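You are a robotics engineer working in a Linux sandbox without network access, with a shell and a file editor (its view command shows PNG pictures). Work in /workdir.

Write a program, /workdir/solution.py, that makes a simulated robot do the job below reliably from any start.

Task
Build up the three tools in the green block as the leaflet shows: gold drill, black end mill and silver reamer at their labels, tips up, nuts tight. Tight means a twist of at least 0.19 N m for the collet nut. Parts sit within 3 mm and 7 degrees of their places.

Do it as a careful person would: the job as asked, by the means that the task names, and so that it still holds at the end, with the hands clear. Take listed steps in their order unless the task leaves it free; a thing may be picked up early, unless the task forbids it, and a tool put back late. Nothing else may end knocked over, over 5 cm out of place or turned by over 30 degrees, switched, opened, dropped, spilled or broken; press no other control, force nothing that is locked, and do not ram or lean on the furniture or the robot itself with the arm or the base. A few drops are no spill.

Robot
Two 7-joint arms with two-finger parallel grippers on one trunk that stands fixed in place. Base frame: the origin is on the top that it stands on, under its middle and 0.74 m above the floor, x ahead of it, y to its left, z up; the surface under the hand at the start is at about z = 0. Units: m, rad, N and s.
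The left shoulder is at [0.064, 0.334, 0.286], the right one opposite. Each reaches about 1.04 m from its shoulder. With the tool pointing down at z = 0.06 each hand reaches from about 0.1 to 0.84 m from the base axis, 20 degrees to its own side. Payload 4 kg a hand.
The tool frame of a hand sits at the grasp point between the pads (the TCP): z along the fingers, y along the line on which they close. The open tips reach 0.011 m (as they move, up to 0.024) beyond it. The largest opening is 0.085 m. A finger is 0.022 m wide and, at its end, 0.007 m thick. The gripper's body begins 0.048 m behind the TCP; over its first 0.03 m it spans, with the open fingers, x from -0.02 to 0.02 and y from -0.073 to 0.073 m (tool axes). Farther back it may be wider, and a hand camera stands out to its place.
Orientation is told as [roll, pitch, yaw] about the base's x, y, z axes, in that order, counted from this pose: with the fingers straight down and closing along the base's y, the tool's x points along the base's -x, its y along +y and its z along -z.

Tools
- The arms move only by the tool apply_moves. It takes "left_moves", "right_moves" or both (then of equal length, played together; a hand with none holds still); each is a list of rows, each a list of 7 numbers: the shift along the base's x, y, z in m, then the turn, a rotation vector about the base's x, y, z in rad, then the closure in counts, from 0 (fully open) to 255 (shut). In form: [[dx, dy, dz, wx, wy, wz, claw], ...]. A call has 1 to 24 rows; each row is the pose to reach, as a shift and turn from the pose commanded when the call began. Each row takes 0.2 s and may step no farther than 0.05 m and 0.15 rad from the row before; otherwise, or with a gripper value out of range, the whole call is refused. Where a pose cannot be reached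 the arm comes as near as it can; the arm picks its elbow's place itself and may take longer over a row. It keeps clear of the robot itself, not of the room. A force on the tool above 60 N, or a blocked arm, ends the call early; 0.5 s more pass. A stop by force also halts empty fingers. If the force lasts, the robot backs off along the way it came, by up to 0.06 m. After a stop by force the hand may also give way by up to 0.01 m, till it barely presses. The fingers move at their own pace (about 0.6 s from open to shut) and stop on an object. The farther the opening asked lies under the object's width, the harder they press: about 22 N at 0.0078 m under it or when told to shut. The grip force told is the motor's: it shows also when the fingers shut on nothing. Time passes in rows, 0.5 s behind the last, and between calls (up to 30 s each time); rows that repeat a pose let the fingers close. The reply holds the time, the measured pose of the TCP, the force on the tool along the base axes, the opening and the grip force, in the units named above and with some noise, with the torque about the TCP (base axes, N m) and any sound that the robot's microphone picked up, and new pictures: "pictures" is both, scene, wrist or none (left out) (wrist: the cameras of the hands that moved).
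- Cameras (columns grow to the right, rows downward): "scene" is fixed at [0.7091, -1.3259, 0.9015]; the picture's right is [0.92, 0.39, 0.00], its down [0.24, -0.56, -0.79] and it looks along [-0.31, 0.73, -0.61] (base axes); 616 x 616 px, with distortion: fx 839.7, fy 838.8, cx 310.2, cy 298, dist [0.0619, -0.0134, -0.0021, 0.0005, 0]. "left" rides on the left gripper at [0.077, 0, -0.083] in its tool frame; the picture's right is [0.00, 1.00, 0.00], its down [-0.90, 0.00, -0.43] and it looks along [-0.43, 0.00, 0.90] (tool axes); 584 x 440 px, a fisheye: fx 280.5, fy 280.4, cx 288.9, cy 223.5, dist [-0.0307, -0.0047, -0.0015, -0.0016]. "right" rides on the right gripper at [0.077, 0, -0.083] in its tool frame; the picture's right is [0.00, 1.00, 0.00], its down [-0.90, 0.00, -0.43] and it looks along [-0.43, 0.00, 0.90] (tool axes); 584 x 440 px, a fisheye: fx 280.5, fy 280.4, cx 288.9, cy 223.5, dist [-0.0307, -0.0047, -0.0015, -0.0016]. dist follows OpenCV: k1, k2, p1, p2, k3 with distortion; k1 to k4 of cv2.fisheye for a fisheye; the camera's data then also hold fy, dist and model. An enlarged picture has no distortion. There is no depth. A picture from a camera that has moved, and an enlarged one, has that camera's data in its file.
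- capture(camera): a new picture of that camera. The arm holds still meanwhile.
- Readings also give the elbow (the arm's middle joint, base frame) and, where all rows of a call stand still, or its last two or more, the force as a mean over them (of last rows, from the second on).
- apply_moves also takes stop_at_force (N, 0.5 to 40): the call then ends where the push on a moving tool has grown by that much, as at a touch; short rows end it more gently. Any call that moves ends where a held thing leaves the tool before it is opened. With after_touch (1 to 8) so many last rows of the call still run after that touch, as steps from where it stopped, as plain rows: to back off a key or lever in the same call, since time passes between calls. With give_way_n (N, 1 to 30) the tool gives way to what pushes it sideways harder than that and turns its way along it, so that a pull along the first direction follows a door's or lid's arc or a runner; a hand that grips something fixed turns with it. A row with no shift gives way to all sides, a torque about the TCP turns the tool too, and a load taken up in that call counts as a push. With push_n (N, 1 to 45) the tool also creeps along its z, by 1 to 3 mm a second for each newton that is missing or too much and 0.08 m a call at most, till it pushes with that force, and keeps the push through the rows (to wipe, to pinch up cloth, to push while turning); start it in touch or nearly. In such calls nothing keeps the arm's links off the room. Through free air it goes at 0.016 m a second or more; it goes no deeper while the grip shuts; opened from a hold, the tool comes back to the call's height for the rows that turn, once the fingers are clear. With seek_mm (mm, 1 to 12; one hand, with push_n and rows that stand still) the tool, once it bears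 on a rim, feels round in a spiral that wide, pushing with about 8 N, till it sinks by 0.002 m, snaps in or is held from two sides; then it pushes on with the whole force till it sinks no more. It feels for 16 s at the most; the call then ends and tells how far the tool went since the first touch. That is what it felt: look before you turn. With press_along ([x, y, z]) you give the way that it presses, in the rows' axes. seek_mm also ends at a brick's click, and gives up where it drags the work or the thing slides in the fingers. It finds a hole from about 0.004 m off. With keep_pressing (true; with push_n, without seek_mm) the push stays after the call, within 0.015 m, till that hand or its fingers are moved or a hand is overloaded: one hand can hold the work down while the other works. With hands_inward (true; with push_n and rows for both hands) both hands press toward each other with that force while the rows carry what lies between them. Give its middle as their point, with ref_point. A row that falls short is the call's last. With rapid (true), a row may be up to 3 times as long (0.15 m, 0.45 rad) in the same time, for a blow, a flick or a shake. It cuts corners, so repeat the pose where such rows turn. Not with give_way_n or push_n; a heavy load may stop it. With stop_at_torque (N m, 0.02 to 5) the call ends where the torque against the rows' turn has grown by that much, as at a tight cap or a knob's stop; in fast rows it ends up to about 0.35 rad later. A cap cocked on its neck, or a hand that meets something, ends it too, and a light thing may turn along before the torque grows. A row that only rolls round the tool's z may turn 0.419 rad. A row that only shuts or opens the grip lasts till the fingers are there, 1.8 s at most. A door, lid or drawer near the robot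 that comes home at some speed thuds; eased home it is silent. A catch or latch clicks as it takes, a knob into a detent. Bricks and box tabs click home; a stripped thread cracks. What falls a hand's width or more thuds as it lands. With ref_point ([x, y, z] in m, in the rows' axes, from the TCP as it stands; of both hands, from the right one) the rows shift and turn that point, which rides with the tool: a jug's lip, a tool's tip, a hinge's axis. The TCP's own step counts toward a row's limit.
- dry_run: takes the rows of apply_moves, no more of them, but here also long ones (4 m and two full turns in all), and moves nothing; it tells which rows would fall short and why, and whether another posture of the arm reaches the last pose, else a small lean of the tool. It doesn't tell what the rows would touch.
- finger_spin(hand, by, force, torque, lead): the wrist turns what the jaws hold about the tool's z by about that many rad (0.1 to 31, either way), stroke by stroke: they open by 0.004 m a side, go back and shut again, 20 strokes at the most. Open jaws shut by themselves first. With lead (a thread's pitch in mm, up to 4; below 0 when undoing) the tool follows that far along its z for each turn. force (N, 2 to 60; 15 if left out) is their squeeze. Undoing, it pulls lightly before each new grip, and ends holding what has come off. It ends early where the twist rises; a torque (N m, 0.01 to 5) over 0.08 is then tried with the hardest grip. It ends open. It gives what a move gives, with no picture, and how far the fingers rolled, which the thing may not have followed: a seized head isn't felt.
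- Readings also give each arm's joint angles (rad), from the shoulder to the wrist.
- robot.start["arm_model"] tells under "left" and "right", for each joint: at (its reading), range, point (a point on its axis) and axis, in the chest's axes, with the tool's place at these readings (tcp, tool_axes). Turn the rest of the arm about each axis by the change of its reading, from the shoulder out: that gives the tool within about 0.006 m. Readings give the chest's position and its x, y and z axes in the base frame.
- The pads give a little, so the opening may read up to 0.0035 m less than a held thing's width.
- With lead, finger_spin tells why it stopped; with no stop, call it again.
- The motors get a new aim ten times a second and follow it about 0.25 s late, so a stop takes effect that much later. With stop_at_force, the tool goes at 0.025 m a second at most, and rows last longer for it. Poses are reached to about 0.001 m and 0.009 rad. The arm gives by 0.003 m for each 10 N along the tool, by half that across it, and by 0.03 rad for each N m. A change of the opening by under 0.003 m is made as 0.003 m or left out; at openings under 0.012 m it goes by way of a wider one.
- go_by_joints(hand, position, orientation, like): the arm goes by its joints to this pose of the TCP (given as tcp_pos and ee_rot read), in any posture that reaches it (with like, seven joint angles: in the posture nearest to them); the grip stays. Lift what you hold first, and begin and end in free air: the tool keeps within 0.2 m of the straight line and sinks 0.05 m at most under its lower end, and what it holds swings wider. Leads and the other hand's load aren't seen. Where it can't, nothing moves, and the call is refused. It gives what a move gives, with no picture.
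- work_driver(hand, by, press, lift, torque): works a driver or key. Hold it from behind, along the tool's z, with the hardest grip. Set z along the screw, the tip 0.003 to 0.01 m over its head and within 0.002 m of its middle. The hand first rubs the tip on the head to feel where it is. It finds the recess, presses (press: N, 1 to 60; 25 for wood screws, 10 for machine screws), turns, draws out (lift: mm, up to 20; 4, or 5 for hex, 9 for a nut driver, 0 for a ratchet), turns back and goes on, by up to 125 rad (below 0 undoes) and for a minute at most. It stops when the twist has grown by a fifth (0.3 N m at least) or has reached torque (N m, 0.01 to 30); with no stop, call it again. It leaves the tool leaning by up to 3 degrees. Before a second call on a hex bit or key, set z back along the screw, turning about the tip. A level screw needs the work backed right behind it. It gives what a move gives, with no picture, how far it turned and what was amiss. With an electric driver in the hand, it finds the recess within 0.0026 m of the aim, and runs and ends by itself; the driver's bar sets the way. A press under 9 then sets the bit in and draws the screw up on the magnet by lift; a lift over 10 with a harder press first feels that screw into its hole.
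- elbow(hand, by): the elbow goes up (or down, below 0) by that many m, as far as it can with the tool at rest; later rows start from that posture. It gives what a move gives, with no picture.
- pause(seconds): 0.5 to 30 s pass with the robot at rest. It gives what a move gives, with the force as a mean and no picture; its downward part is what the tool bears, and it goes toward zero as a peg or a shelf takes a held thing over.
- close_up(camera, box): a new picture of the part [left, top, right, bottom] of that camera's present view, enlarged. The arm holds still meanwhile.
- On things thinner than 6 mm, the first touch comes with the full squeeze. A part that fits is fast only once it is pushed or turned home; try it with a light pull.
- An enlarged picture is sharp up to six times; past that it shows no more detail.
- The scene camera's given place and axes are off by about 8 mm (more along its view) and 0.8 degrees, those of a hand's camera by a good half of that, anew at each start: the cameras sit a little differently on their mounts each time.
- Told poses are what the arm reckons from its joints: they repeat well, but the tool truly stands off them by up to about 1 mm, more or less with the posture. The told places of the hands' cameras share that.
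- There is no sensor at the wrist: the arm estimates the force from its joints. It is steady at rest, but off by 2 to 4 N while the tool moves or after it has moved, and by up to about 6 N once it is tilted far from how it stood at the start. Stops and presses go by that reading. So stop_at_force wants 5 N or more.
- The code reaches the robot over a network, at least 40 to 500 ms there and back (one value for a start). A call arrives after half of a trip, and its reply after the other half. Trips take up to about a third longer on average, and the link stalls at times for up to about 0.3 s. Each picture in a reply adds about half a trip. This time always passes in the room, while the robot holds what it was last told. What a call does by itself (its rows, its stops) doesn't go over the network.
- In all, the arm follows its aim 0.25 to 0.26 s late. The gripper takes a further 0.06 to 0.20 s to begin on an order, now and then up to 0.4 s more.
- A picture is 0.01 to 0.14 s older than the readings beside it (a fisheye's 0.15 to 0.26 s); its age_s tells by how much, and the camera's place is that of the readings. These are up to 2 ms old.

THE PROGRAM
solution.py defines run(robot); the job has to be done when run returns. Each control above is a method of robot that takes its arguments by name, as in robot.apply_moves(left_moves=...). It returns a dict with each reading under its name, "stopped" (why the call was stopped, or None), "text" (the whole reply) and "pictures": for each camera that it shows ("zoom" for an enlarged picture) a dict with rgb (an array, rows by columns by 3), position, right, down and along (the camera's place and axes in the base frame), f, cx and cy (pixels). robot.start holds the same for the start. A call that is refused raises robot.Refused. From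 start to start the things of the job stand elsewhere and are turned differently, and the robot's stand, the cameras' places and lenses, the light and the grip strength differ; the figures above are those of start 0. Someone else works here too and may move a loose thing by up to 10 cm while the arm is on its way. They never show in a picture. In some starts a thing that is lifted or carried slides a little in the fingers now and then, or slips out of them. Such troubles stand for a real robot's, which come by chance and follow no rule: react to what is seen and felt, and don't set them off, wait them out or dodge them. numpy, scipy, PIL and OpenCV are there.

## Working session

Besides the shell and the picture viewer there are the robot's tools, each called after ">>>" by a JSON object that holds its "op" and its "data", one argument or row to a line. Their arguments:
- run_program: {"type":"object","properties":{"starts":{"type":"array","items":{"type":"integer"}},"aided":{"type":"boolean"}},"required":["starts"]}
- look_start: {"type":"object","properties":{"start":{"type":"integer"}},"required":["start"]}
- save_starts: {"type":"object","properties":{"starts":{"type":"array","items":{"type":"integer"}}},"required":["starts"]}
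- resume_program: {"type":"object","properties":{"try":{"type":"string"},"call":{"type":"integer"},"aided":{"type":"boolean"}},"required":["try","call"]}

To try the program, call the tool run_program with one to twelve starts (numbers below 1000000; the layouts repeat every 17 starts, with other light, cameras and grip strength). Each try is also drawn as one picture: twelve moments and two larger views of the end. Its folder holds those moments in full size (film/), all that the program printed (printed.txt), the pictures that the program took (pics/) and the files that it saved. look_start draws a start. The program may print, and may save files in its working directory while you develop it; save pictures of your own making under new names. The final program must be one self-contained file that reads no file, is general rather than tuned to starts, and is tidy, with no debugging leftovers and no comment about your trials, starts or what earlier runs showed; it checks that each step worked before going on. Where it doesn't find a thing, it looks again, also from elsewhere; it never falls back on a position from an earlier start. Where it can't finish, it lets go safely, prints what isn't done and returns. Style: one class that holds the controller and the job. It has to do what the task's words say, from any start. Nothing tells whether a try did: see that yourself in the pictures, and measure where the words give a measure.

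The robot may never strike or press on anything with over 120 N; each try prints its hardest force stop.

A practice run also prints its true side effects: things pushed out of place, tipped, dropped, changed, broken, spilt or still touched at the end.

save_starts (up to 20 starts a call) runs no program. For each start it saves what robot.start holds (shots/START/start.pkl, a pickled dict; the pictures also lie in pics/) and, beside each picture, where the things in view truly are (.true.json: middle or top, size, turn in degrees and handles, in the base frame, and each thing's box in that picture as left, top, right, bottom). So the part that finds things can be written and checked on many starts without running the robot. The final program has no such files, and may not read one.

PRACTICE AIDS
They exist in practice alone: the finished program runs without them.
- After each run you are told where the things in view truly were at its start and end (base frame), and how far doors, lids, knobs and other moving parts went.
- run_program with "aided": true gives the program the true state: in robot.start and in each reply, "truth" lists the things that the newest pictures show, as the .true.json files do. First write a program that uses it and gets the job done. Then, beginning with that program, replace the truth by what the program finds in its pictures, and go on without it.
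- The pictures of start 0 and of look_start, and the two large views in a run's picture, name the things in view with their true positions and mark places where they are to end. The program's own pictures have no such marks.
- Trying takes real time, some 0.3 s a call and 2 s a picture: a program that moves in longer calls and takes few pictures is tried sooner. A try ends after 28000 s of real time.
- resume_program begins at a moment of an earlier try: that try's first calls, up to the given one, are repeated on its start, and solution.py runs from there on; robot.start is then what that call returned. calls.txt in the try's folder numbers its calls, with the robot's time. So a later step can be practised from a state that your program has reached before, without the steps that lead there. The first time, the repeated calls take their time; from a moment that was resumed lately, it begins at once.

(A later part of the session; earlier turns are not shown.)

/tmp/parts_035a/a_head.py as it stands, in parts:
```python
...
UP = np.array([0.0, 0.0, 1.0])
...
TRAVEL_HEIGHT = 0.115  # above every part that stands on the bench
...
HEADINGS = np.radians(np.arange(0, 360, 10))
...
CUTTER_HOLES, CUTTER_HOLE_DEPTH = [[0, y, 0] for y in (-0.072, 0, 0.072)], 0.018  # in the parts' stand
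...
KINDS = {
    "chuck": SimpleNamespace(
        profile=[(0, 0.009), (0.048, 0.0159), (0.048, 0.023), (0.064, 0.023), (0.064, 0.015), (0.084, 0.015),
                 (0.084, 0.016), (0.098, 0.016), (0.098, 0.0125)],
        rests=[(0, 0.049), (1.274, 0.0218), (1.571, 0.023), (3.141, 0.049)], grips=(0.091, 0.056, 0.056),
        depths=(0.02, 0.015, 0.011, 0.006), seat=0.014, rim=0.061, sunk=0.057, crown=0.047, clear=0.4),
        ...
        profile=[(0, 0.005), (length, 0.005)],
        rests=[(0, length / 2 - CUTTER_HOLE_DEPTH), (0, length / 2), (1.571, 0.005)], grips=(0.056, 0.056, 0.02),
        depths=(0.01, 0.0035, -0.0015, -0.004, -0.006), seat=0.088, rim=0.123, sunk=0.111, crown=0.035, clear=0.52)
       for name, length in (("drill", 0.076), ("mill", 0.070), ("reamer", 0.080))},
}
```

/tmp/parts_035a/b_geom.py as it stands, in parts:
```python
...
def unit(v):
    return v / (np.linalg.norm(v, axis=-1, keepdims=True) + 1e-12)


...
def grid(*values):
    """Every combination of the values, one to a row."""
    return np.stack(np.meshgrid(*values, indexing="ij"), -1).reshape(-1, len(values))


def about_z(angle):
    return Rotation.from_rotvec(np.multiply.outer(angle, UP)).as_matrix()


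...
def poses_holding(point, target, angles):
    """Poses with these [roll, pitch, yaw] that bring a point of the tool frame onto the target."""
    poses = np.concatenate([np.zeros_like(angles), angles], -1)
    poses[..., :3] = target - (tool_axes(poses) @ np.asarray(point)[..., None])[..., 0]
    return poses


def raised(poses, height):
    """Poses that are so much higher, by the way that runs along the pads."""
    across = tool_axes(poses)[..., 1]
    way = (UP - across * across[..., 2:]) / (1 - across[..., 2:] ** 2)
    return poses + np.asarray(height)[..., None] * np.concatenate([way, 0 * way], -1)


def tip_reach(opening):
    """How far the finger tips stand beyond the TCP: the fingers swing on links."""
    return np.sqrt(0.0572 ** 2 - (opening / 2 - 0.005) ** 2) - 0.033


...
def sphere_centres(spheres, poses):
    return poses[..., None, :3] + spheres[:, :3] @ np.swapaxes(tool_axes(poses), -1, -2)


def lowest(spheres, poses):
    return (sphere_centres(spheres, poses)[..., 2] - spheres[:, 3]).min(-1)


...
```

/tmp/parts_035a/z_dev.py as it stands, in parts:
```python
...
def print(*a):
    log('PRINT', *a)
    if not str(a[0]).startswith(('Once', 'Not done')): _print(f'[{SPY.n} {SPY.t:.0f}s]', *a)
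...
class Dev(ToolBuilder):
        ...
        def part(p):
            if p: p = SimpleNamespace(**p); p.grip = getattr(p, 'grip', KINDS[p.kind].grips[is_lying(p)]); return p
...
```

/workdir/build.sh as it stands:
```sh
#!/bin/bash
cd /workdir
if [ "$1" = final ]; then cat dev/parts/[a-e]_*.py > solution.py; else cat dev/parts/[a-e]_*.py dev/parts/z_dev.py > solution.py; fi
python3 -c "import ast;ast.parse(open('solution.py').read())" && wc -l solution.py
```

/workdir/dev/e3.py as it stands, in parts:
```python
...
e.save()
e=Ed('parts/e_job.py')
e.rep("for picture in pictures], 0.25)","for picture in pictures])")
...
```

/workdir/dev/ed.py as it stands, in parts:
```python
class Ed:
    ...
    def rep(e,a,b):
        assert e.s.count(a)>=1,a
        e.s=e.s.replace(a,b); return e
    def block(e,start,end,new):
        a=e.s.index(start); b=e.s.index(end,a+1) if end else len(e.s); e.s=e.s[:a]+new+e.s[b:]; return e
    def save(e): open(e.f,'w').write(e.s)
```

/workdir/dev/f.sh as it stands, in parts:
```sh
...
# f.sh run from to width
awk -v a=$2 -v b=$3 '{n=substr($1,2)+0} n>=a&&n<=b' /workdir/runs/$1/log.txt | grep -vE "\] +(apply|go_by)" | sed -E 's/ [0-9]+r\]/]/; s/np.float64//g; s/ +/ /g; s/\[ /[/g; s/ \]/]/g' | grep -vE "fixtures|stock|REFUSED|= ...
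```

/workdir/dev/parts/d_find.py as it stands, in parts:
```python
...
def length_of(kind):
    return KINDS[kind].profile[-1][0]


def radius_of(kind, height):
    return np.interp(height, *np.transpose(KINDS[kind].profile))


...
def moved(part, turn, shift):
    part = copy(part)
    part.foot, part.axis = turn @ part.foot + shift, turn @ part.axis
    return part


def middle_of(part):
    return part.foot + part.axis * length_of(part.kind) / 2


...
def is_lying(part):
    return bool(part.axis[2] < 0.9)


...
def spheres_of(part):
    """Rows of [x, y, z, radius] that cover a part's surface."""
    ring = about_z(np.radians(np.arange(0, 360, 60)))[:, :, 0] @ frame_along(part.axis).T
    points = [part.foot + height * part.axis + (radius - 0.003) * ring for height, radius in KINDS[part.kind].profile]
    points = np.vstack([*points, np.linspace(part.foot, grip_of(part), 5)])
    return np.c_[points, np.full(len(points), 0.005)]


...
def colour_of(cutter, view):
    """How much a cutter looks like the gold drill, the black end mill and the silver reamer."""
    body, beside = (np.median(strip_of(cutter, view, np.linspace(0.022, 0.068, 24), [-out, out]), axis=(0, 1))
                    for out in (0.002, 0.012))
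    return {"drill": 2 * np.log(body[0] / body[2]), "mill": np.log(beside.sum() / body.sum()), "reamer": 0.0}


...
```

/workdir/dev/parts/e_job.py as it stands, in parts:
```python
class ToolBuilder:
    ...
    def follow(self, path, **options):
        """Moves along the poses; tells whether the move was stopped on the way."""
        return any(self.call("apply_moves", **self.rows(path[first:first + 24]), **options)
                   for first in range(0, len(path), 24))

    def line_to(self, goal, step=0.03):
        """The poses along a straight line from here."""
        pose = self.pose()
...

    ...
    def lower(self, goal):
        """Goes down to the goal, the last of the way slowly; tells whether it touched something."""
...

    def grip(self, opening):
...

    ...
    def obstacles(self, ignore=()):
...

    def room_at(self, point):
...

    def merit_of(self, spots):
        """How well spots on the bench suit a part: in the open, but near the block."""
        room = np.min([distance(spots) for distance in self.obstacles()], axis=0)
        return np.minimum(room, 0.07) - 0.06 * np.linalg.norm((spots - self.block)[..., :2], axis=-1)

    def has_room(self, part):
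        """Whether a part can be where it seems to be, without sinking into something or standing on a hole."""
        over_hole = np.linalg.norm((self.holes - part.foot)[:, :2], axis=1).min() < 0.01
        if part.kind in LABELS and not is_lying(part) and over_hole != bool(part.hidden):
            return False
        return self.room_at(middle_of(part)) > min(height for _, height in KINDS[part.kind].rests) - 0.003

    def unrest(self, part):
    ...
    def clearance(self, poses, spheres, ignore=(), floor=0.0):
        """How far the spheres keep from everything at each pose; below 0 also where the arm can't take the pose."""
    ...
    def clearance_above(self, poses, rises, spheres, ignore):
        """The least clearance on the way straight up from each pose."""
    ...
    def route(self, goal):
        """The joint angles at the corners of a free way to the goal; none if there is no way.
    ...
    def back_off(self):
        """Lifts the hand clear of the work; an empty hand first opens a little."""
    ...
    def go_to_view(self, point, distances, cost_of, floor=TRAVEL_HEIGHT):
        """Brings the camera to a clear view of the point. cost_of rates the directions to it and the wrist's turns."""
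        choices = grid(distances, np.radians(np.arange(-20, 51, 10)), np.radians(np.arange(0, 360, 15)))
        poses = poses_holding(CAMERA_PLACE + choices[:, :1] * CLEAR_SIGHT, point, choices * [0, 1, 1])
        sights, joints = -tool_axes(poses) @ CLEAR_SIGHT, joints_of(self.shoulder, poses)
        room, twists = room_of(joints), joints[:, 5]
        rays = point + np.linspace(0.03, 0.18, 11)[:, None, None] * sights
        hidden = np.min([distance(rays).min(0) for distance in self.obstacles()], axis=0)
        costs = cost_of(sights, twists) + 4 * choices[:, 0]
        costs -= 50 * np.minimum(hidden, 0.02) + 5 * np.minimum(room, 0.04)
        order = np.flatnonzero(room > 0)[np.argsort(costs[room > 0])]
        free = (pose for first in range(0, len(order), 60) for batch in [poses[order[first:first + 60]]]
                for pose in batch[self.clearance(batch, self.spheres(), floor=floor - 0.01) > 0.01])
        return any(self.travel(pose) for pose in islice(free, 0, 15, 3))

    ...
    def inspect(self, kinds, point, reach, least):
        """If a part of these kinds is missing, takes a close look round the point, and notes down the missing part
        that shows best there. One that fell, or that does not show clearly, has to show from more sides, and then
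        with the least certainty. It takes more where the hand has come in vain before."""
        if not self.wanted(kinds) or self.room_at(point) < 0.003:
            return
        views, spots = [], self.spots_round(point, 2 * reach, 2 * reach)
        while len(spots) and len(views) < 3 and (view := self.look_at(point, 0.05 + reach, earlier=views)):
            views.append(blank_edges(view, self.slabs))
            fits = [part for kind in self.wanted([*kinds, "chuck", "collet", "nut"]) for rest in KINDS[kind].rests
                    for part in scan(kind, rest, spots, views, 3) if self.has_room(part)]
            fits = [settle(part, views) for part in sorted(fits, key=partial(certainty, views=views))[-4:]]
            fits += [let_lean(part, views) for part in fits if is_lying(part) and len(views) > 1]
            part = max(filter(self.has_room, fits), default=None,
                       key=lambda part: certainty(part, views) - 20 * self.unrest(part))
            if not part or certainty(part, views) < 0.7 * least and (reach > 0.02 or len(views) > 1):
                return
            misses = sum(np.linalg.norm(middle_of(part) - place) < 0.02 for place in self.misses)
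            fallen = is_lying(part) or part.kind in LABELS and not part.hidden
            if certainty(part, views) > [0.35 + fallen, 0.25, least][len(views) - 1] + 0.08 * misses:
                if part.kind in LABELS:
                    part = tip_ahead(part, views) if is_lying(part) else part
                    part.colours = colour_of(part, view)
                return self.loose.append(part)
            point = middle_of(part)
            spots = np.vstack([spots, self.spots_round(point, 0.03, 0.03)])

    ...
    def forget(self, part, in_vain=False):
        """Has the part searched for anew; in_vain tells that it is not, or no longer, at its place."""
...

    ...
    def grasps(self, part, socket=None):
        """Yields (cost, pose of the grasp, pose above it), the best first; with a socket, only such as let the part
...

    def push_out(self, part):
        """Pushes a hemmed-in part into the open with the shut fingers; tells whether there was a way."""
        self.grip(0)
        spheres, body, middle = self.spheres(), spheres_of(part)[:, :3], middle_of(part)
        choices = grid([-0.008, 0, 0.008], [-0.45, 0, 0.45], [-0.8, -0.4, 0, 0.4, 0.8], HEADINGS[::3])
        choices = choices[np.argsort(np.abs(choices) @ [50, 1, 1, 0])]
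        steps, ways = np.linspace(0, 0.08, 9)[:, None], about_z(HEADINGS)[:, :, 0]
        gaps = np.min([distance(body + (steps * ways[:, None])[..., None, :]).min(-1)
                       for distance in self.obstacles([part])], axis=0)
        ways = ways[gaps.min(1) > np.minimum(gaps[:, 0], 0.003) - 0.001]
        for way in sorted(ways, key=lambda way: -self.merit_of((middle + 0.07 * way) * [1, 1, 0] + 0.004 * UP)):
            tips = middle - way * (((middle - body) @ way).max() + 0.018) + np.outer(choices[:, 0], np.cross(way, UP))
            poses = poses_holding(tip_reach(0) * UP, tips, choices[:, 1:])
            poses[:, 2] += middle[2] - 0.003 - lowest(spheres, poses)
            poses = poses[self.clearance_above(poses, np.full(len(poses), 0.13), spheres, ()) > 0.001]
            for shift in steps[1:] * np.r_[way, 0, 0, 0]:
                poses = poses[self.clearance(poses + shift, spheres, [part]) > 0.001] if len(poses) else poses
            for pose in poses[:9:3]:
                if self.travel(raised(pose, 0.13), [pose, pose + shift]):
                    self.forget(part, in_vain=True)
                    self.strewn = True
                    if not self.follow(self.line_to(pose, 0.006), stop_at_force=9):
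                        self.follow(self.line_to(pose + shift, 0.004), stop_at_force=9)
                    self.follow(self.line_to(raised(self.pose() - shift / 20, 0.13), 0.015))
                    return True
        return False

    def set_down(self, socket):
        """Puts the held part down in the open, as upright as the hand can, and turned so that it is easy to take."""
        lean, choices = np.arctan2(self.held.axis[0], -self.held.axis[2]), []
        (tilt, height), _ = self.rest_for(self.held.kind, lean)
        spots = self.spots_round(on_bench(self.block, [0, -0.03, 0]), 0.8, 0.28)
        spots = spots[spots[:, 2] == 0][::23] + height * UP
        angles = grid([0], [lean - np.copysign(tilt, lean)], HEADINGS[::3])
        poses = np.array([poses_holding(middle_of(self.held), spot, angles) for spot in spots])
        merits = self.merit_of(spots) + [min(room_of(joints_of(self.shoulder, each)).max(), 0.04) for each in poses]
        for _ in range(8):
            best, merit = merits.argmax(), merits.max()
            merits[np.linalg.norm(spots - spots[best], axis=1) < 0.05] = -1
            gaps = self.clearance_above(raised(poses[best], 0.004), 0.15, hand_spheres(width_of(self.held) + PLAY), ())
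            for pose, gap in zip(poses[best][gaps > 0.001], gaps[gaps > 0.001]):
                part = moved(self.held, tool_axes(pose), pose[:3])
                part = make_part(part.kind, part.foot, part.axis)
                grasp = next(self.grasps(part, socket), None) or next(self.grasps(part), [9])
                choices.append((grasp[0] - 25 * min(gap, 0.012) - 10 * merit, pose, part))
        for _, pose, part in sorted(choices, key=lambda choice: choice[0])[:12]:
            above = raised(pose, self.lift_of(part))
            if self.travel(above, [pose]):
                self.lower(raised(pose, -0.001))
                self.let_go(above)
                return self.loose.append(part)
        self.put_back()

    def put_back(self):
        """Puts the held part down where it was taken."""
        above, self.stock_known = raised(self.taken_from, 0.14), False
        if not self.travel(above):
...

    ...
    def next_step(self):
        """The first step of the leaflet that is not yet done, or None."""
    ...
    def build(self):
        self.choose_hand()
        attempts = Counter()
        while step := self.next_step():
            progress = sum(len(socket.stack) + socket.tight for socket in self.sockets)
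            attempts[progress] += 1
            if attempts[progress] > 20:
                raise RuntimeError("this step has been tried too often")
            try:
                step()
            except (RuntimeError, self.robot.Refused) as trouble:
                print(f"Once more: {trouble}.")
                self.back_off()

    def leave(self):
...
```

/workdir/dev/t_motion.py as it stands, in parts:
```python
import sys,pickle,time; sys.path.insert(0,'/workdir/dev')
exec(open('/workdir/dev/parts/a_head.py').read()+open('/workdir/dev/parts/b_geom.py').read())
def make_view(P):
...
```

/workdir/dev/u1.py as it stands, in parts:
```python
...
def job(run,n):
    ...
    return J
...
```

View /tmp/a.png

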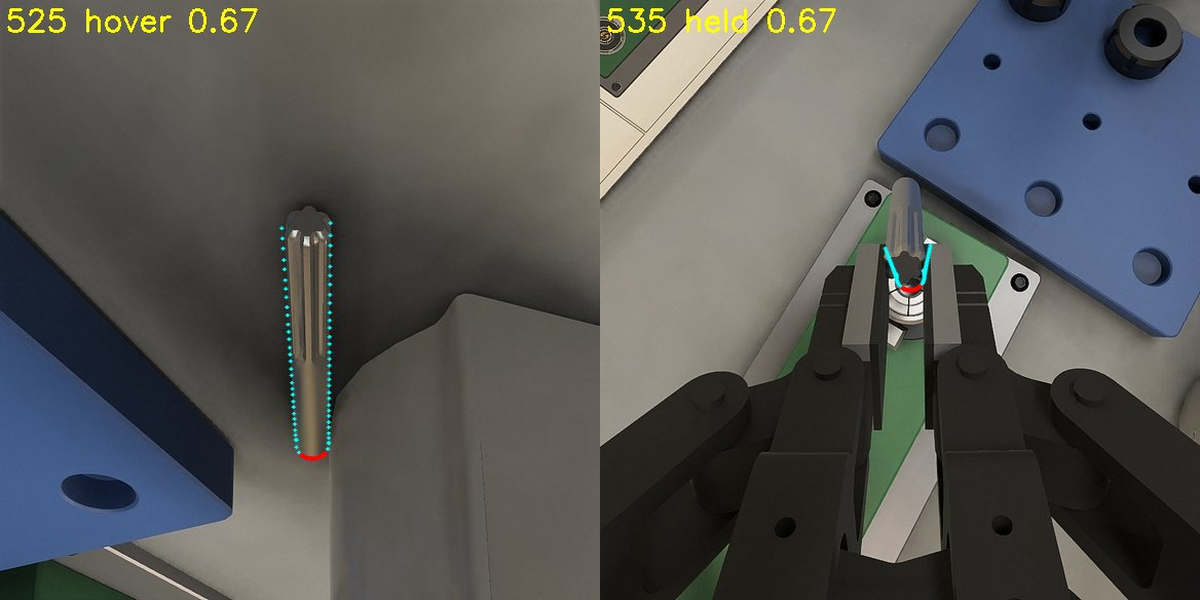

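```bash
cd /workdir/dev; cp -r parts /tmp/parts_035b; cat ed.py; cat > /tmp/e.py <<'EOF'
import sys; sys.path.insert(0,'.')
from ed import Ed
e=Ed('parts/a_head.py')
e.rep('''        rests=[(0, length / 2 - CUTTER_HOLE_DEPTH), (0, length / 2), (1.571, 0.005)], grips=(0.056, 0.056, 0.02),
        depths=(0.01, 0.0035, -0.0015, -0.004, -0.006), seat=0.088, rim=0.123, sunk=0.111, crown=0.035, clear=0.52)
''','''        rests=[(0, length / 2 - CUTTER_HOLE_DEPTH), (0, length / 2), (1.571, 0.005)], grips=(0.056, 0.056, 0.02),
        depths=(0.01, 0.0035, 0.0018, 0, -0.0018, -0.004, -0.0063), seat=0.088, rim=0.123, sunk=0.111, crown=0.035,
        clear=0.52)
''').save()
e=Ed('parts/e_job.py')
e.rep('''        """How well spots on the bench suit a part: in the open, but near the block."""
        room = np.min([distance(spots) for distance in self.obstacles()], axis=0)
        return np.minimum(room, 0.07) - 0.06 * np.linalg.norm((spots - self.block)[..., :2], axis=-1)
''','''        """How well spots on the bench suit a part: in the open and not too close to the arm, but near the block."""
        from_arm, from_block = (np.linalg.norm((spots - place)[..., :2], axis=-1)
                                for place in (self.shoulder, self.block))
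        room = np.min([distance(spots) for distance in self.obstacles()], axis=0)
        return np.minimum(room, 0.07) + 0.5 * np.minimum(from_arm - 0.24, 0) - 0.06 * from_block

    def sinking(self, part):
        """By how much the middle of a part is nearer to something than it can be."""
        return max(min(height for _, height in KINDS[part.kind].rests) - self.room_at(middle_of(part)), 0)
''')
e.rep('''        return self.room_at(middle_of(part)) > min(height for _, height in KINDS[part.kind].rests) - 0.003
''','''        return self.sinking(part) < 0.003
''')
e.rep('''                    part.colours = colour_of(part, view)
                return self.loose.append(part)
''','''                    part.colours = colour_of(part, view)
                return self.loose.append(moved(part, np.eye(3), self.sinking(part) * UP))
''')
e.rep('''        order = np.flatnonzero(room > 0)[np.argsort(costs[room > 0])]
        rises = max(TRAVEL_HEIGHT, spheres_of(part)[:, 2].max() + 0.012) - lowest(spheres, poses)
''','''        heights = lowest(spheres, poses)
        order = np.array([index for index in np.argsort(costs) if room[index] > 0 and heights[index] > 0], int)
        rises = max(TRAVEL_HEIGHT, spheres_of(part)[:, 2].max() + 0.012) - heights
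''')
e.block('''    def push_out(self, part):''','''    def set_down(self, socket):''','''    def push_out(self, part):
        """Moves a hemmed-in part into the open with the shut fingers: from behind, or by a light press on its top.
        Tells whether there was a way."""
        self.grip(0)
        spheres, body, middle = self.spheres(), spheres_of(part)[:, :3], middle_of(part)
        choices = grid([-0.008, 0, 0.008], [-0.45, 0, 0.45], [-0.8, -0.4, 0, 0.4, 0.8], HEADINGS[::3])
        choices = choices[np.argsort(np.abs(choices) @ [50, 1, 1, 0])]
        steps, ways = np.linspace(0, 0.08, 9)[:, None], about_z(HEADINGS)[:, :, 0]
        gaps = np.min([distance(body + (steps * ways[:, None])[..., None, :]).min(-1)
                       for distance in self.obstacles([part])], axis=0)
        ways = ways[gaps.min(1) > np.minimum(gaps[:, 0], 0.003) - 0.001]
        merits = self.merit_of((middle + 0.07 * ways) * [1, 1, 0] + 0.004 * UP)
        for index in np.argsort(-np.r_[merits, merits - 0.03][:len(ways) * (1 + is_lying(part))]):
            way, on_top = ways[index % len(ways)], index >= len(ways)
            poses = poses_holding(tip_reach(0) * UP, middle, choices[:, 1:])
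            if on_top:
                tips = sphere_centres(spheres, poses)
                weights = np.exp(-(tips[..., 2:] - tips[..., 2:].min(1, keepdims=True)) / 0.001)
                poses[:, :3] += middle - (weights * tips).sum(1) / weights.sum(1)
                poses[:, 2] += middle[2] + radius_of(part.kind, length_of(part.kind) / 2) - lowest(spheres, poses)
            else:
                poses[:, :3] += np.outer(choices[:, 0], np.cross(way, UP))
                poses[:, :3] -= way * (((middle - body) @ way).max() + 0.018)
                poses[:, 2] += middle[2] - 0.003 - lowest(spheres, poses)
            poses = poses[self.clearance_above(poses, np.full(len(poses), 0.13), spheres, [part] * int(on_top)) > 0.001]
            for shift in steps[1:] * np.r_[way, 0, 0, 0] * (0.6 if on_top else 1):
                poses = poses[self.clearance(poses + shift, spheres, [part]) > 0.001] if len(poses) else poses
            for pose in poses[:9:3]:
                if self.travel(raised(pose, 0.13), [pose, pose + shift]):
                    self.forget(part, in_vain=True)
                    self.strewn = True
                    if on_top:
                        self.lower(raised(pose, -0.002))
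                        self.follow(self.line_to(self.pose() + shift, 0.004), push_n=6, press_along=[0, 0, -1])
                    elif not self.follow(self.line_to(pose, 0.006), stop_at_force=9):
                        self.follow(self.line_to(pose + shift, 0.004), stop_at_force=9)
                    self.follow(self.line_to(raised(self.pose() - shift / 20, 0.13), 0.015))
                    return True
        return False

''')
e.rep('''        attempts = Counter()
        while step := self.next_step():
            progress = sum(len(socket.stack) + socket.tight for socket in self.sockets)
            attempts[progress] += 1
            if attempts[progress] > 20:
                raise RuntimeError("this step has been tried too often")
            try:
                step()
            except (RuntimeError, self.robot.Refused) as trouble:
                print(f"Once more: {trouble}.")
                self.back_off()
''','''        attempts, troubled = Counter(), False
        while step := self.back_off if troubled else self.next_step():
            progress = sum(len(socket.stack) + socket.tight for socket in self.sockets)
            attempts[progress] += 1
            if attempts[progress] > 40:
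                raise RuntimeError("this step has been tried too often")
            try:
                step()
                troubled = False
            except (RuntimeError, self.robot.Refused) as trouble:
                print(f"Once more: {trouble}.")
                troubled = True
''')
e.rep('''                self.put_back()
        self.back_off()
        self.follow(self.line_to(raised(self.pose(), 0.05)))
''','''                self.put_back()
        with suppress(RuntimeError, self.robot.Refused):
            self.back_off()
            self.follow(self.line_to(raised(self.pose(), 0.05)))
''')
e.save()
EOF
python3 /tmp/e.py; cat > u2.py <<'EOF'
from u1 import *
for run,n,k in [('035_start315',442,'drill'),('035_start315',514,'drill'),('035_start315',554,'drill'),('035_start315',669,'drill'),('035_start309',608,'collet'),('035_start313',620,'reamer'),('035_start313',769,'reamer'),('035_start313',861,'reamer')]:
    J=job(run,n); p=[p for p in J.loose if p.kind==k and is_lying(p)][0]
    t=time.time(); G=list(J.grasps(p)); print(run,n,middle_of(p),'grasps',len(G),f'{time.time()-t:.1f}s')
    J.grip=lambda o: setattr(J,'opening',o)
    def travel(g,on): print('    travel',on[0],'way',unit(on[1]-on[0])[:2],np.linalg.norm(on[1]-on[0]).round(3),'route',len(J.route(g))); return True
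    J.travel=travel; J.follow=lambda *a,**k: False; J.lower=lambda g: print('    on top')
    t=time.time(); print('   ',J.push_out(p),f'{time.time()-t:.1f}s')
EOF
python3 u2.py
```

```text
class Ed:
    def __init__(e,f): e.f='/workdir/dev/'+f; e.s=open(e.f).read()
    def rep(e,a,b):
        assert e.s.count(a)>=1,a
        e.s=e.s.replace(a,b); return e
    def block(e,start,end,new):
        a=e.s.index(start); b=e.s.index(end,a+1) if end else len(e.s); e.s=e.s[:a]+new+e.s[b:]; return e
    def save(e): open(e.f,'w').write(e.s)
035_start315 442 [ 0.1364 -0.2952  0.005 ] grasps 0 0.0s
    travel [ 0.1254 -0.2821  0.0262  0.     -0.8     2.618 ] way [ 0.766  -0.6428] 0.08 route 2
    True 0.1s
035_start315 514 [ 0.1874 -0.3352  0.005 ] grasps 0 0.0s
    travel [ 0.1798 -0.3137  0.0263  0.45    0.      1.5708] way [ 0.6428 -0.766 ] 0.08 route 2
    True 0.2s
035_start315 554 [ 0.2322 -0.3882  0.005 ] grasps 0 0.0s
    travel [ 0.2249 -0.3745  0.0281  0.     -0.4     2.618 ] way [ 0.6428 -0.766 ] 0.08 route 2
    True 0.3s
035_start315 669 [ 0.2282 -0.4015  0.005 ] grasps 1 0.0s
    travel [ 0.2226 -0.3756  0.0281  0.     -0.4     3.1416] way [ 0.5   -0.866] 0.08 route 2
    True 0.3s
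035_start309 608 [0.139  0.2238 0.0111] grasps 0 0.0s
    travel [0.136  0.2192 0.0487 0.45   0.4    5.7596] way [0.342  0.9397] 0.048 route 2
    on top
    True 0.5s
035_start313 620 [0.3293 0.0513 0.005 ] grasps 0 0.0s
    travel [0.3293 0.0567 0.0343 0.45   0.     3.1416] way [-0.342   0.9397] 0.048 route 3
    on top
    True 1.2s
035_start313 769 [0.3718 0.0747 0.005 ] grasps 0 0.0s
    travel [ 0.3766  0.0829  0.0342  0.     -0.8     4.1888] way [-0.5    0.866] 0.048 route 2
    on top
    True 0.9s
035_start313 861 [0.3674 0.1109 0.005 ] grasps 3 0.0s
    travel [ 0.4072  0.1202  0.0281  0.     -0.4     4.7124] way [-1.  0.] 0.08 route 2
    True 0.1s
```

```bash
cd /workdir; cp dev/cfg.py dev/cfg_stress.py; ls runs/035_start309/state_02* runs/035_start313/state_05* runs/035_start315/state_04*; cat > dev/cfg.py <<'EOF'
KEEP=1
LIMIT=2300
R='/workdir/runs/'
def n(J): return sum(len(s.stack) for s in J.sockets)
STATES={R+'035_start309/state_0243.pkl':dict(UNTIL=lambda J:n(J)>=6,LIMIT=1300),
        R+'035_start313/state_0577.pkl':dict(UNTIL=lambda J:n(J)>=9,LIMIT=1900),
        R+'035_start315/state_0408.pkl':dict(UNTIL=lambda J:n(J)>=8,LIMIT=1600)}
EOF
./build.sh
```

```text
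runs/035_start309/state_0207.pkl
runs/035_start309/state_0243.pkl
runs/035_start309/state_0247.pkl
runs/035_start309/state_0283.pkl
runs/035_start309/state_0287.pkl
runs/035_start313/state_0512.pkl
runs/035_start313/state_0539.pkl
runs/035_start313/state_0577.pkl
runs/035_start313/state_0580.pkl
runs/035_start315/state_0408.pkl
runs/035_start315/state_0411.pkl
runs/035_start315/state_0442.pkl
runs/035_start315/state_0449.pkl
runs/035_start315/state_0480.pkl
runs/035_start315/state_0484.pkl
1742 solution.py
```

>>> {"op": "resume_program", "data": {
  "try": "035_start309",
  "call": 243,
  "aided": true
}}

```text
start 309: the program ran to its end; ended at 1300 s after 291 calls; force stops 0; side effects: none; picture: runs/036_start309/film.png
truly, at the start (base frame, m): collet chuck middle [0.235, 0.366, 0.049], turned -27.0 degrees; collet middle [0.196, 0.427, 0.018], turned 80.0 degrees; twist drill middle [0.094, 0.12, 0.044], turned -133.0 degrees; collet chuck middle [0.449, 0.241, 0.049], turned -77.0 degrees; collet middle [0.406, 0.184, 0.018], turned 175.0 degrees; end mill middle [0.147, 0.071, 0.041], turned -133.0 degrees; collet chuck middle [0.247, 0.516, 0.049], turned -34.0 degrees; collet middle [0.181, 0.33, 0.018], turned -148.0 degrees; reamer middle [0.041, 0.168, 0.046], turned -133.0 degrees; collet nut middle [0.055, 0.077, 0.035], turned -133.0 degrees; collet nut middle [0.108, 0.028, 0.035], turned -133.0 degrees; leaflet middle [0.494, 0.007, 0.133], turned -140.0 degrees; blue holder stand middle [0.466, 0.495, 0.028], turned -135.0 degrees; collet stand middle [0.094, 0.12, 0.012], turned -133.0 degrees
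truly, at the end (base frame, m): collet chuck middle [0.23, 0.201, 0.063], turned -136.0 degrees; collet middle [0.296, 0.269, 0.106], turned 36.0 degrees; twist drill middle [0.094, 0.12, 0.044], turned -133.0 degrees; collet chuck middle [0.297, 0.269, 0.063], turned -135.0 degrees; collet middle [0.364, 0.336, 0.106], turned -141.0 degrees; end mill middle [0.147, 0.071, 0.041], turned -133.0 degrees; collet chuck middle [0.364, 0.336, 0.063], turned -136.0 degrees; collet middle [0.129, 0.255, 0.011], turned -143.0 degrees; reamer middle [0.041, 0.168, 0.046], turned -133.0 degrees; collet nut middle [0.002, 0.126, 0.035], turned -133.0 degrees; collet nut middle [0.055, 0.077, 0.035], turned -133.0 degrees; collet nut middle [0.108, 0.028, 0.035], turned -133.0 degrees; leaflet middle [0.494, 0.007, 0.133], turned -140.0 degrees; blue holder stand middle [0.466, 0.495, 0.028], turned -135.0 degrees; collet stand middle [0.094, 0.12, 0.012], turned -133.0 degrees
[535 1300s] CRASH ~~~~~~~~~^^^^^^^^^^^^^
  File "solution.py", line 1621, in f
    if s.t > CFG.get('LIMIT', 1600) or s.n > CFG.get('CALLS', 1e9): raise KeyboardInterrupt('dev limit')
                                                                    ^^^^^^^^^^^^^^^^^^^^^^^^^^^^^^^^^^^^
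KeyboardInterrupt: dev limit

[535 1300s] real 942 pics 87 MB 241
```

```bash
cd /workdir; grep -vE "go_by|fixtures|stock|=====|true tilt 0 " runs/036_start309/log.txt | sed -E 's/np.float64//g; s/ +/ /g; s/ q \[.*\] / /' | cut -c1-210 | head -70
```

```text
[243 556s 0r] take collet mid [0.1389 0.2241 0.0111] tilt 82.5 score 0.39 socket 0.095
[244 558s 2r] apply 2 [0.1587 0.2242 0.1784] [ 0.004 -0.172 -3.14 ] F [ 0.6 -0.3 0.9] Tz 0.15 w 0.0364 0.0 
[244 558s 2r] take collet mid [0.1389 0.2241 0.0111] tilt 82.5 score 0.39 socket None
[245 560s 4r] apply 2 [0.1587 0.2242 0.1784] [ 0.004 -0.172 -3.14 ] F [ 0.7 -0.4 0.9] Tz 0.15 w 0.0 26.5 
[248 578s 26r] apply 24 {'stop_at_force': 7} [0.1357 0.2197 0.0488] [ 0.452 0.402 -0.522] F [-0.3 -0.3 -0.6] Tz 0.11 w 0.0 26.0 stopped in row 24 (left hand): the force on the tool changed by as much as was ask
[249 582s 30r] apply 13 {'push_n': 6, 'press_along': [0, 0, -1]} [0.152 0.2649 0.0311] [ 0.452 0.403 -0.522] F [ 0. -0.3 -0.1] Tz 0.23 w 0.0 26.6 
[250 585s 34r] apply 10 [0.1138 0.2195 0.1618] [ 0.449 0.396 -0.527] F [ 1.2 0. -2.3] Tz 0.22 w 0.0 26.2 
[251 586s 35r] apply 2 [0.114 0.2196 0.1614] [ 0.45 0.398 -0.525] F [ 1. 0.1 -2.2] Tz 0.23 w 0.0853 0.0 
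[287 667s 142r] inspect ['chuck', 'collet'] [0.1297 0.2418 0.012 ] -> collet mid [0.1277 0.2396 0.0111] tilt 82.5 score 0.38 ERR [-0.3 0.6 0.1] true tilt 82 yaw 35.0 [('collet', 0.43), ('collet', 0.38), ('colle
[287 667s 142r] take collet mid [0.1277 0.2396 0.0111] tilt 82.5 score 0.38 ERR [-0.3 0.6 0.1] true tilt 82 yaw 35.0 socket 0.095
[288 670s 144r] apply 2 [0.1468 0.2351 0.1778] [ 0. -0.175 2.878] F [ 0.4 -0.5 -0.4] Tz 0.27 w 0.0364 0.0 
[288 670s 144r] take collet mid [0.1277 0.2396 0.0111] tilt 82.5 score 0.38 ERR [-0.3 0.6 0.1] true tilt 82 yaw 35.0 socket None
[289 672s 145r] apply 2 [0.1468 0.2351 0.1778] [ 0. -0.175 2.878] F [ 0.5 -0.4 -0.4] Tz 0.27 w 0.0 29.5 
[292 690s 166r] apply 24 {'stop_at_force': 7} [0.1248 0.2356 0.0489] [ 0.45 0.4 -0.522] F [-0.3 0.7 -0.9] Tz 0.28 w 0.0 29.8 stopped in row 24 (left hand): the force on the tool changed by as much as was asked;
[293 693s 171r] apply 13 {'push_n': 6, 'press_along': [0, 0, -1]} [0.148 0.2779 0.0321] [ 0.45 0.4 -0.52] F [ 0.1 -0.5 -1.1] Tz 0.12 w 0.0 29.7 
[294 696s 174r] apply 10 [0.1106 0.2322 0.1632] [ 0.449 0.396 -0.523] F [ 0.9 -0.9 -1.4] Tz 0.35 w 0.0 29.8 
[295 698s 176r] apply 2 [0.1108 0.2322 0.1628] [ 0.448 0.398 -0.522] F [ 0.7 -0.6 -1.5] Tz 0.33 w 0.0853 0.1 
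[332 778s 280r] inspect ['chuck', 'collet'] [0.117 0.2502 0.012 ] -> collet mid [0.1223 0.2441 0.0111] tilt 82.5 score 0.42 ERR [-0.7 0.1 0.1] true tilt 82 yaw 153.0 [('collet', 0.42), ('collet', 0.42), ('colle
[332 778s 280r] take collet mid [0.1223 0.2441 0.0111] tilt 82.5 score 0.42 ERR [-0.7 0.1 0.1] true tilt 82 yaw 153.0 socket 0.095
[333 782s 282r] apply 2 [0.1388 0.2342 0.1787] [ 0.004 -0.172 2.616] F [ 0.5 -0.5 -1.2] Tz 0.21 w 0.0364 0.1 
[333 782s 282r] take collet mid [0.1223 0.2441 0.0111] tilt 82.5 score 0.42 ERR [-0.7 0.1 0.1] true tilt 82 yaw 153.0 socket None
[334 783s 283r] apply 2 [0.1388 0.2342 0.1787] [ 0.004 -0.172 2.616] F [ 0.5 -0.5 -1.2] Tz 0.22 w 0.0 30.6 
[337 801s 308r] apply 24 {'stop_at_force': 7} [0.1197 0.2394 0.0486] [ 0.452 0.4 -0.525] F [-0.1 -1.4 0.5] Tz 0.17 w 0.0 29.9 stopped in row 24 (left hand): the force on the tool changed by as much as was asked
[338 805s 314r] apply 13 {'push_n': 6, 'press_along': [0, 0, -1]} [0.1495 0.2765 0.0343] [ 0.452 0.402 -0.525] F [ 1.1 -0.3 -0.8] Tz 0.22 w 0.0 29.8 
[339 807s 318r] apply 10 [0.1107 0.2305 0.164 ] [ 0.45 0.4 -0.529] F [ 1.1 0.6 -1.9] Tz 0.31 w 0.0 30.1 
[340 809s 320r] apply 2 [0.1109 0.2307 0.1637] [ 0.45 0.402 -0.526] F [ 1. 0.6 -1.8] Tz 0.29 w 0.0853 0.0 
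[379 894s 432r] inspect ['chuck', 'collet'] [0.1319 0.2481 0.012 ] -> NOTHING [('collet', 0.42), ('collet', 0.38), ('collet', 0.35)]
[387 916s 460r] inspect ['collet'] [0.239 0.1451 0.0255] -> NOTHING [('collet', 0.16), ('collet', 0.13), ('collet', 0.1)]
[400 947s 498r] inspect ['chuck', 'collet'] [-0.0799 -0.0152 0.012 ] -> NOTHING [('collet', 0.29), ('collet', 0.27), ('collet', 0.27)]
[408 969s 523r] inspect ['collet'] [0.4245 0.3261 0.0255] -> NOTHING [('collet', 0.1), ('collet', 0.09), ('collet', 0.09)]
[414 984s 541r] inspect ['chuck', 'collet'] [-0.0568 0.1439 0.012 ] -> NOTHING [('collet', 0.04), ('collet', 0.04)]
[422 1009s 571r] inspect ['collet'] [0.2543 0.1549 0.0255] -> NOTHING [('collet', 0.13), ('collet', 0.11), ('collet', 0.09)]
[428 1034s 599r] inspect ['chuck', 'collet'] [-0.1159 -0.0217 0.012 ] -> NOTHING [('collet', 0.06), ('collet', 0.05), ('collet', 0.04)]
[435 1053s 625r] inspect ['collet'] [0.1332 0.1596 0.0415] -> NOTHING [('collet', 0.3), ('collet', 0.26), ('collet', 0.17)]
[443 1063s 645r] inspect ['chuck', 'collet'] [-0.1944 -0.0324 0.012 ] -> NOTHING []
[450 1082s 670r] inspect ['collet'] [0.3638 0.408 0.0175] -> NOTHING [('collet', 0.12), ('collet', 0.08), ('collet', 0.08)]
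[454 1093s 683r] inspect ['chuck', 'collet'] [0.1956 0.1676 0.02 ] -> NOTHING [('collet', 0.13), ('collet', 0.1), ('collet', 0.09)]
[460 1105s 699r] inspect ['collet'] [0.1439 0.1687 0.0415] -> NOTHING [('collet', 0.15), ('collet', 0.14), ('collet', 0.14)]
[467 1124s 724r] inspect ['chuck', 'collet'] [-0.1583 -0.026 0.012 ] -> NOTHING []
[474 1142s 748r] inspect ['collet'] [0.316 0.2848 0.0805] -> NOTHING [('collet', 0.08), ('collet', 0.06), ('collet', 0.05)]
[477 1149s 755r] inspect ['chuck', 'collet'] [0.1637 0.1994 0.02 ] -> NOTHING [('collet', 0.12), ('collet', 0.11), ('collet', 0.11)]
[481 1158s 769r] inspect ['collet'] [0.1743 0.2107 0.0255] -> NOTHING [('collet', 0.15), ('collet', 0.15), ('collet', 0.11)]
[483 1162s 773r] inspect ['chuck', 'collet'] [0.2338 0.138 0.02 ] -> NOTHING [('collet', 0.16), ('collet', 0.15), ('collet', 0.13)]
[486 1168s 780r] inspect ['chuck', 'collet'] [-0.0929 0.1544 0.012 ] -> NOTHING []
[492 1184s 800r] inspect ['chuck', 'collet'] [0.0213 0.4049 0.012 ] -> NOTHING [('collet', 0.12), ('collet', 0.1), ('collet', 0.09)]
[498 1203s 822r] inspect ['chuck', 'collet'] [-0.1184 0.1799 0.012 ] -> NOTHING [('collet', 0.06), ('collet', 0.06), ('collet', 0.06)]
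[525 1273s 908r] inspect ['chuck', 'collet'] [0.1212 0.2545 0.012 ] -> collet mid [0.1278 0.2524 0.0114] tilt 82.1 score 0.43 ERR [-0.2 0.4 0.4] true tilt 82 yaw -155.0 [('collet', 0.53), ('collet', 0.45), ('co
[525 1273s 908r] take collet mid [0.1278 0.2524 0.0114] tilt 82.1 score 0.43 ERR [-0.2 0.4 0.4] true tilt 82 yaw -155.0 socket 0.095
[526 1276s 912r] apply 2 [0.1674 0.2633 0.2231] [ 0.005 -0.173 -2.878] F [ 1.2 0.3 -0.5] Tz 0.02 w 0.0364 0.2 
[526 1276s 912r] take collet mid [0.1278 0.2524 0.0114] tilt 82.1 score 0.43 ERR [-0.2 0.4 0.4] true tilt 82 yaw -155.0 socket None
[527 1278s 913r] apply 2 [0.1674 0.2633 0.223 ] [ 0.005 -0.173 -2.878] F [ 1.3 0.3 -0.5] Tz 0.04 w 0.0 29.9 
[530 1290s 929r] apply 24 {'stop_at_force': 7} [0.1356 0.2566 0.0484] [ 0. -0.799 -2.616] F [ 2.4 2. -1. ] Tz 0.36 w 0.0 30.1 stopped in row 24 (left hand): the force on the tool changed by as much as was asked
[531 1293s 934r] apply 13 {'push_n': 6, 'press_along': [0, 0, -1]} [0.1669 0.2937 0.0296] [ 0. -0.799 -2.616] F [ 1.8 0.9 -0.3] Tz 0.26 w 0.0 30.0 
[532 1296s 937r] apply 9 [0.1649 0.2916 0.1604] [ 0. -0.796 -2.618] F [ 2.2 1.6 -1.9] Tz 0.2 w 0.0 29.5 
[533 1297s 939r] apply 2 [0.165 0.2916 0.1601] [ 0.002 -0.798 -2.616] F [ 2.2 1.7 -1.6] Tz 0.2 w 0.0848 0.1 
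[535 1300s 942r] Traceback (most recent call last):
 File "solution.py", line 1739, in run
 try: Dev(SPY).run()
 ~~~~~~~~~~~~^^
 File "solution.py", line 1593, in run
 self.build()
 ~~~~~~~~~~^^
 File "solution.py", line 1672, in build
 try: super().build()
 ~~~~~~~~~~~~~^^
 File "solution.py", line 1576, in build
 step()
 ~~~~^^
 ~~~~~~~~~~~~~~~~~~^^
 wide, close = self.survey(shift)
```

```bash
cd /workdir/dev; cat > /tmp/e.py <<'EOF'
import sys; sys.path.insert(0,'.')
from ed import Ed
e=Ed('parts/e_job.py')
e.rep('''            misses = sum(np.linalg.norm(middle_of(part) - place) < 0.02 for place in self.misses)
''','''            misses = sum(np.linalg.norm(middle_of(part) - place) < length_of(part.kind) / 4 for place in self.misses)
''')
e.rep('''                        self.lower(raised(pose, -0.002))
                        self.follow(self.line_to(self.pose() + shift, 0.004), push_n=6, press_along=[0, 0, -1])
''','''                        self.lower(raised(pose, 0.002))
                        path = self.pose() + np.outer(np.linspace(-0.5, 1, 24).clip(0), shift)
                        self.follow(path, push_n=5, press_along=[0, 0, -1])
''')
e.save()
EOF
python3 /tmp/e.py; cd ..; sed -i 's/LIMIT=1300/LIMIT=800/' dev/cfg.py; ./build.sh
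```

```text
1743 solution.py
```

>>> {"op": "resume_program", "data": {
  "try": "035_start309",
  "call": 243,
  "aided": true
}}

```text
start 309: the program ran to its end; ended at 803 s after 94 calls; force stops 0; side effects: none; picture: runs/037_start309/film.png
truly, at the start (base frame, m): collet chuck middle [0.235, 0.366, 0.049], turned -27.0 degrees; collet middle [0.196, 0.427, 0.018], turned 80.0 degrees; twist drill middle [0.094, 0.12, 0.044], turned -133.0 degrees; collet chuck middle [0.449, 0.241, 0.049], turned -77.0 degrees; collet middle [0.406, 0.184, 0.018], turned 175.0 degrees; end mill middle [0.147, 0.071, 0.041], turned -133.0 degrees; collet chuck middle [0.247, 0.516, 0.049], turned -34.0 degrees; collet middle [0.181, 0.33, 0.018], turned -148.0 degrees; reamer middle [0.041, 0.168, 0.046], turned -133.0 degrees; collet nut middle [0.055, 0.077, 0.035], turned -133.0 degrees; collet nut middle [0.108, 0.028, 0.035], turned -133.0 degrees; leaflet middle [0.494, 0.007, 0.133], turned -140.0 degrees; blue holder stand middle [0.466, 0.495, 0.028], turned -135.0 degrees; collet stand middle [0.094, 0.12, 0.012], turned -133.0 degrees
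truly, at the end (base frame, m): collet chuck middle [0.23, 0.201, 0.063], turned -136.0 degrees; collet middle [0.296, 0.269, 0.106], turned 36.0 degrees; twist drill middle [0.094, 0.12, 0.044], turned -133.0 degrees; collet chuck middle [0.297, 0.269, 0.063], turned -135.0 degrees; collet middle [0.364, 0.336, 0.106], turned -141.0 degrees; end mill middle [0.147, 0.071, 0.041], turned -133.0 degrees; collet chuck middle [0.364, 0.336, 0.063], turned -136.0 degrees; collet middle [0.179, 0.336, 0.011], turned 14.0 degrees; reamer middle [0.041, 0.168, 0.046], turned -133.0 degrees; collet nut middle [0.002, 0.126, 0.035], turned -133.0 degrees; collet nut middle [0.055, 0.077, 0.035], turned -133.0 degrees; collet nut middle [0.108, 0.028, 0.035], turned -133.0 degrees; leaflet middle [0.494, 0.007, 0.133], turned -140.0 degrees; collet stand middle [0.094, 0.12, 0.012], turned -133.0 degrees; blue holder stand middle [0.466, 0.495, 0.028], turned -135.0 degrees
[338 803s] CRASH ~~~~~~~~~^^^^^^^^^^^^^
  File "solution.py", line 1622, in f
    if s.t > CFG.get('LIMIT', 1600) or s.n > CFG.get('CALLS', 1e9): raise KeyboardInterrupt('dev limit')
                                                                    ^^^^^^^^^^^^^^^^^^^^^^^^^^^^^^^^^^^^
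KeyboardInterrupt: dev limit

[338 803s] real 346 pics 32 MB 235
```

```bash
cd /workdir; grep -vE "go_by|fixtures|stock|=====|true tilt 0 " runs/037_start309/log.txt | sed -E 's/np.float64//g; s/ +/ /g; s/ q \[.*\] / /' | cut -c1-210 | head -40
```

```text
[243 556s 0r] take collet mid [0.1389 0.2241 0.0111] tilt 82.5 score 0.39 socket 0.095
[244 558s 2r] apply 2 [0.1584 0.224 0.1785] [ 0.004 -0.173 -3.14 ] F [ 0.6 -0.3 0.9] Tz 0.15 w 0.0364 0.0 
[244 558s 2r] take collet mid [0.1389 0.2241 0.0111] tilt 82.5 score 0.39 socket None
[245 560s 4r] apply 2 [0.1584 0.224 0.1785] [ 0.004 -0.173 -3.14 ] F [ 0.7 -0.4 0.9] Tz 0.15 w 0.0 25.9 
[248 578s 30r] apply 24 {'stop_at_force': 7} [0.1349 0.2186 0.0512] [ 0.449 0.401 -0.527] F [-0.2 -0.1 -0.6] Tz 0.09 w 0.0 26.0 
[249 584s 41r] apply 24 {'push_n': 5, 'press_along': [0, 0, -1]} [0.1511 0.2629 0.0484] [ 0.447 0.4 -0.529] F [-2.5 -3.4 6.8] Tz 0.04 w 0.0 26.1 
[250 586s 46r] apply 10 [0.1138 0.2186 0.1774] [ 0.447 0.398 -0.529] F [ 0.4 1.2 -2.5] Tz 0.26 w 0.0 26.5 
[251 588s 48r] apply 2 [0.1137 0.2188 0.1771] [ 0.448 0.4 -0.527] F [ 0.4 1.3 -2.3] Tz 0.26 w 0.0853 0.1 
[288 681s 189r] inspect ['chuck', 'collet'] [0.1615 0.2651 0.012 ] -> collet mid [0.1567 0.2677 0.0111] tilt 82.5 score 0.32 ERR [ 0.7 -0.3 0.1] true tilt 82 yaw -13.0 [('collet', 0.35), ('collet', 0.32), ('col
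[288 681s 189r] take collet mid [0.1567 0.2677 0.0111] tilt 82.5 score 0.32 ERR [ 0.7 -0.3 0.1] true tilt 82 yaw -13.0 socket 0.095
[289 684s 192r] apply 2 [0.1737 0.2729 0.178 ] [ 0. -0.171 -2.883] F [1. 0. 1.4] Tz -0.01 w 0.0364 0.1 
[289 684s 192r] take collet mid [0.1567 0.2677 0.0111] tilt 82.5 score 0.32 ERR [ 0.7 -0.3 0.1] true tilt 82 yaw -13.0 socket None
[290 686s 194r] apply 2 [0.1737 0.2729 0.178 ] [ 0. -0.171 -2.883] F [1.1 0.2 1.3] Tz -0.01 w 0.0 29.9 
[292 693s 203r] hover collet mid [0.1567 0.2677 0.0111] tilt 82.5 score 0.32 ERR [ 0.7 -0.3 0.1] true tilt 82 yaw -13.0
[293 700s 210r] apply 24 {'stop_at_force': 9} [0.1503 0.2407 0.0342] [-0.451 0.402 -0.522] F [ 1.8 -0.3 0.6] Tz 0.16 w 0.0 29.7 
[293 700s 210r] hover collet mid [0.1567 0.2677 0.0111] tilt 82.5 score 0.32 ERR [ 0.7 -0.3 0.1] true tilt 82 yaw -13.0
[294 705s 217r] apply 21 {'stop_at_force': 9} [0.1918 0.3107 0.0353] [-0.451 0.402 -0.52 ] F [1.2 0.8 2. ] Tz 0.42 w 0.0 30.0 
[295 708s 222r] apply 10 [0.208 0.361 0.1648] [-0.449 0.4 -0.519] F [ 1.2 0.4 -0.3] Tz 0.22 w 0.0 29.8 
[296 710s 224r] apply 2 [0.2081 0.3607 0.1644] [-0.45 0.4 -0.52] F [ 1.2 0.6 -0.1] Tz 0.22 w 0.0853 0.1 
[332 787s 330r] inspect ['chuck', 'collet'] [0.1869 0.3246 0.012 ] -> collet mid [0.1792 0.3357 0.0112] tilt 82.5 score 0.36 ERR [ 0.2 -0.3 0.2] true tilt 82 yaw 14.0 [('collet', 0.39), ('collet', 0.39), ('coll
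[332 787s 330r] take collet mid [0.1792 0.3357 0.0112] tilt 82.5 score 0.36 ERR [ 0.2 -0.3 0.2] true tilt 82 yaw 14.0 socket 0.095
[333 790s 332r] apply 2 [0.1959 0.3457 0.1784] [ 0. -0.18 -2.62] F [ 1.5 -0.3 0.1] Tz 0.14 w 0.0364 0.0 
[333 790s 332r] take collet mid [0.1792 0.3357 0.0112] tilt 82.5 score 0.36 ERR [ 0.2 -0.3 0.2] true tilt 82 yaw 14.0 socket None
[334 792s 333r] apply 2 [0.1959 0.3457 0.1784] [ 0. -0.18 -2.62] F [ 1.4 -0.3 0.1] Tz 0.14 w 0.0 29.7 
[336 796s 338r] hover collet mid [0.1791 0.3357 0.0111] tilt 82.5 score 0.36 ERR [ 0.1 -0.3 0.1] true tilt 82 yaw 14.0
[337 803s 346r] apply 24 {'stop_at_force': 9} [0.1621 0.3318 0.0343] [ 0.452 -0.398 3.138] F [1.6 0.2 0. ] Tz -0.04 w 0.0 29.7 
[337 803s 346r] hover collet mid [0.1791 0.3357 0.0111] tilt 82.5 score 0.36 ERR [ 0.1 -0.3 0.1] true tilt 82 yaw 14.0
[338 803s 346r] Traceback (most recent call last):
 File "solution.py", line 1740, in run
 try: Dev(SPY).run()
 ~~~~~~~~~~~~^^
 File "solution.py", line 1594, in run
 self.build()
 ~~~~~~~~~~^^
 File "solution.py", line 1673, in build
 try: super().build()
 ~~~~~~~~~~~~~^^
 File "solution.py", line 1577, in build
 step()
 ~~~~^^
```

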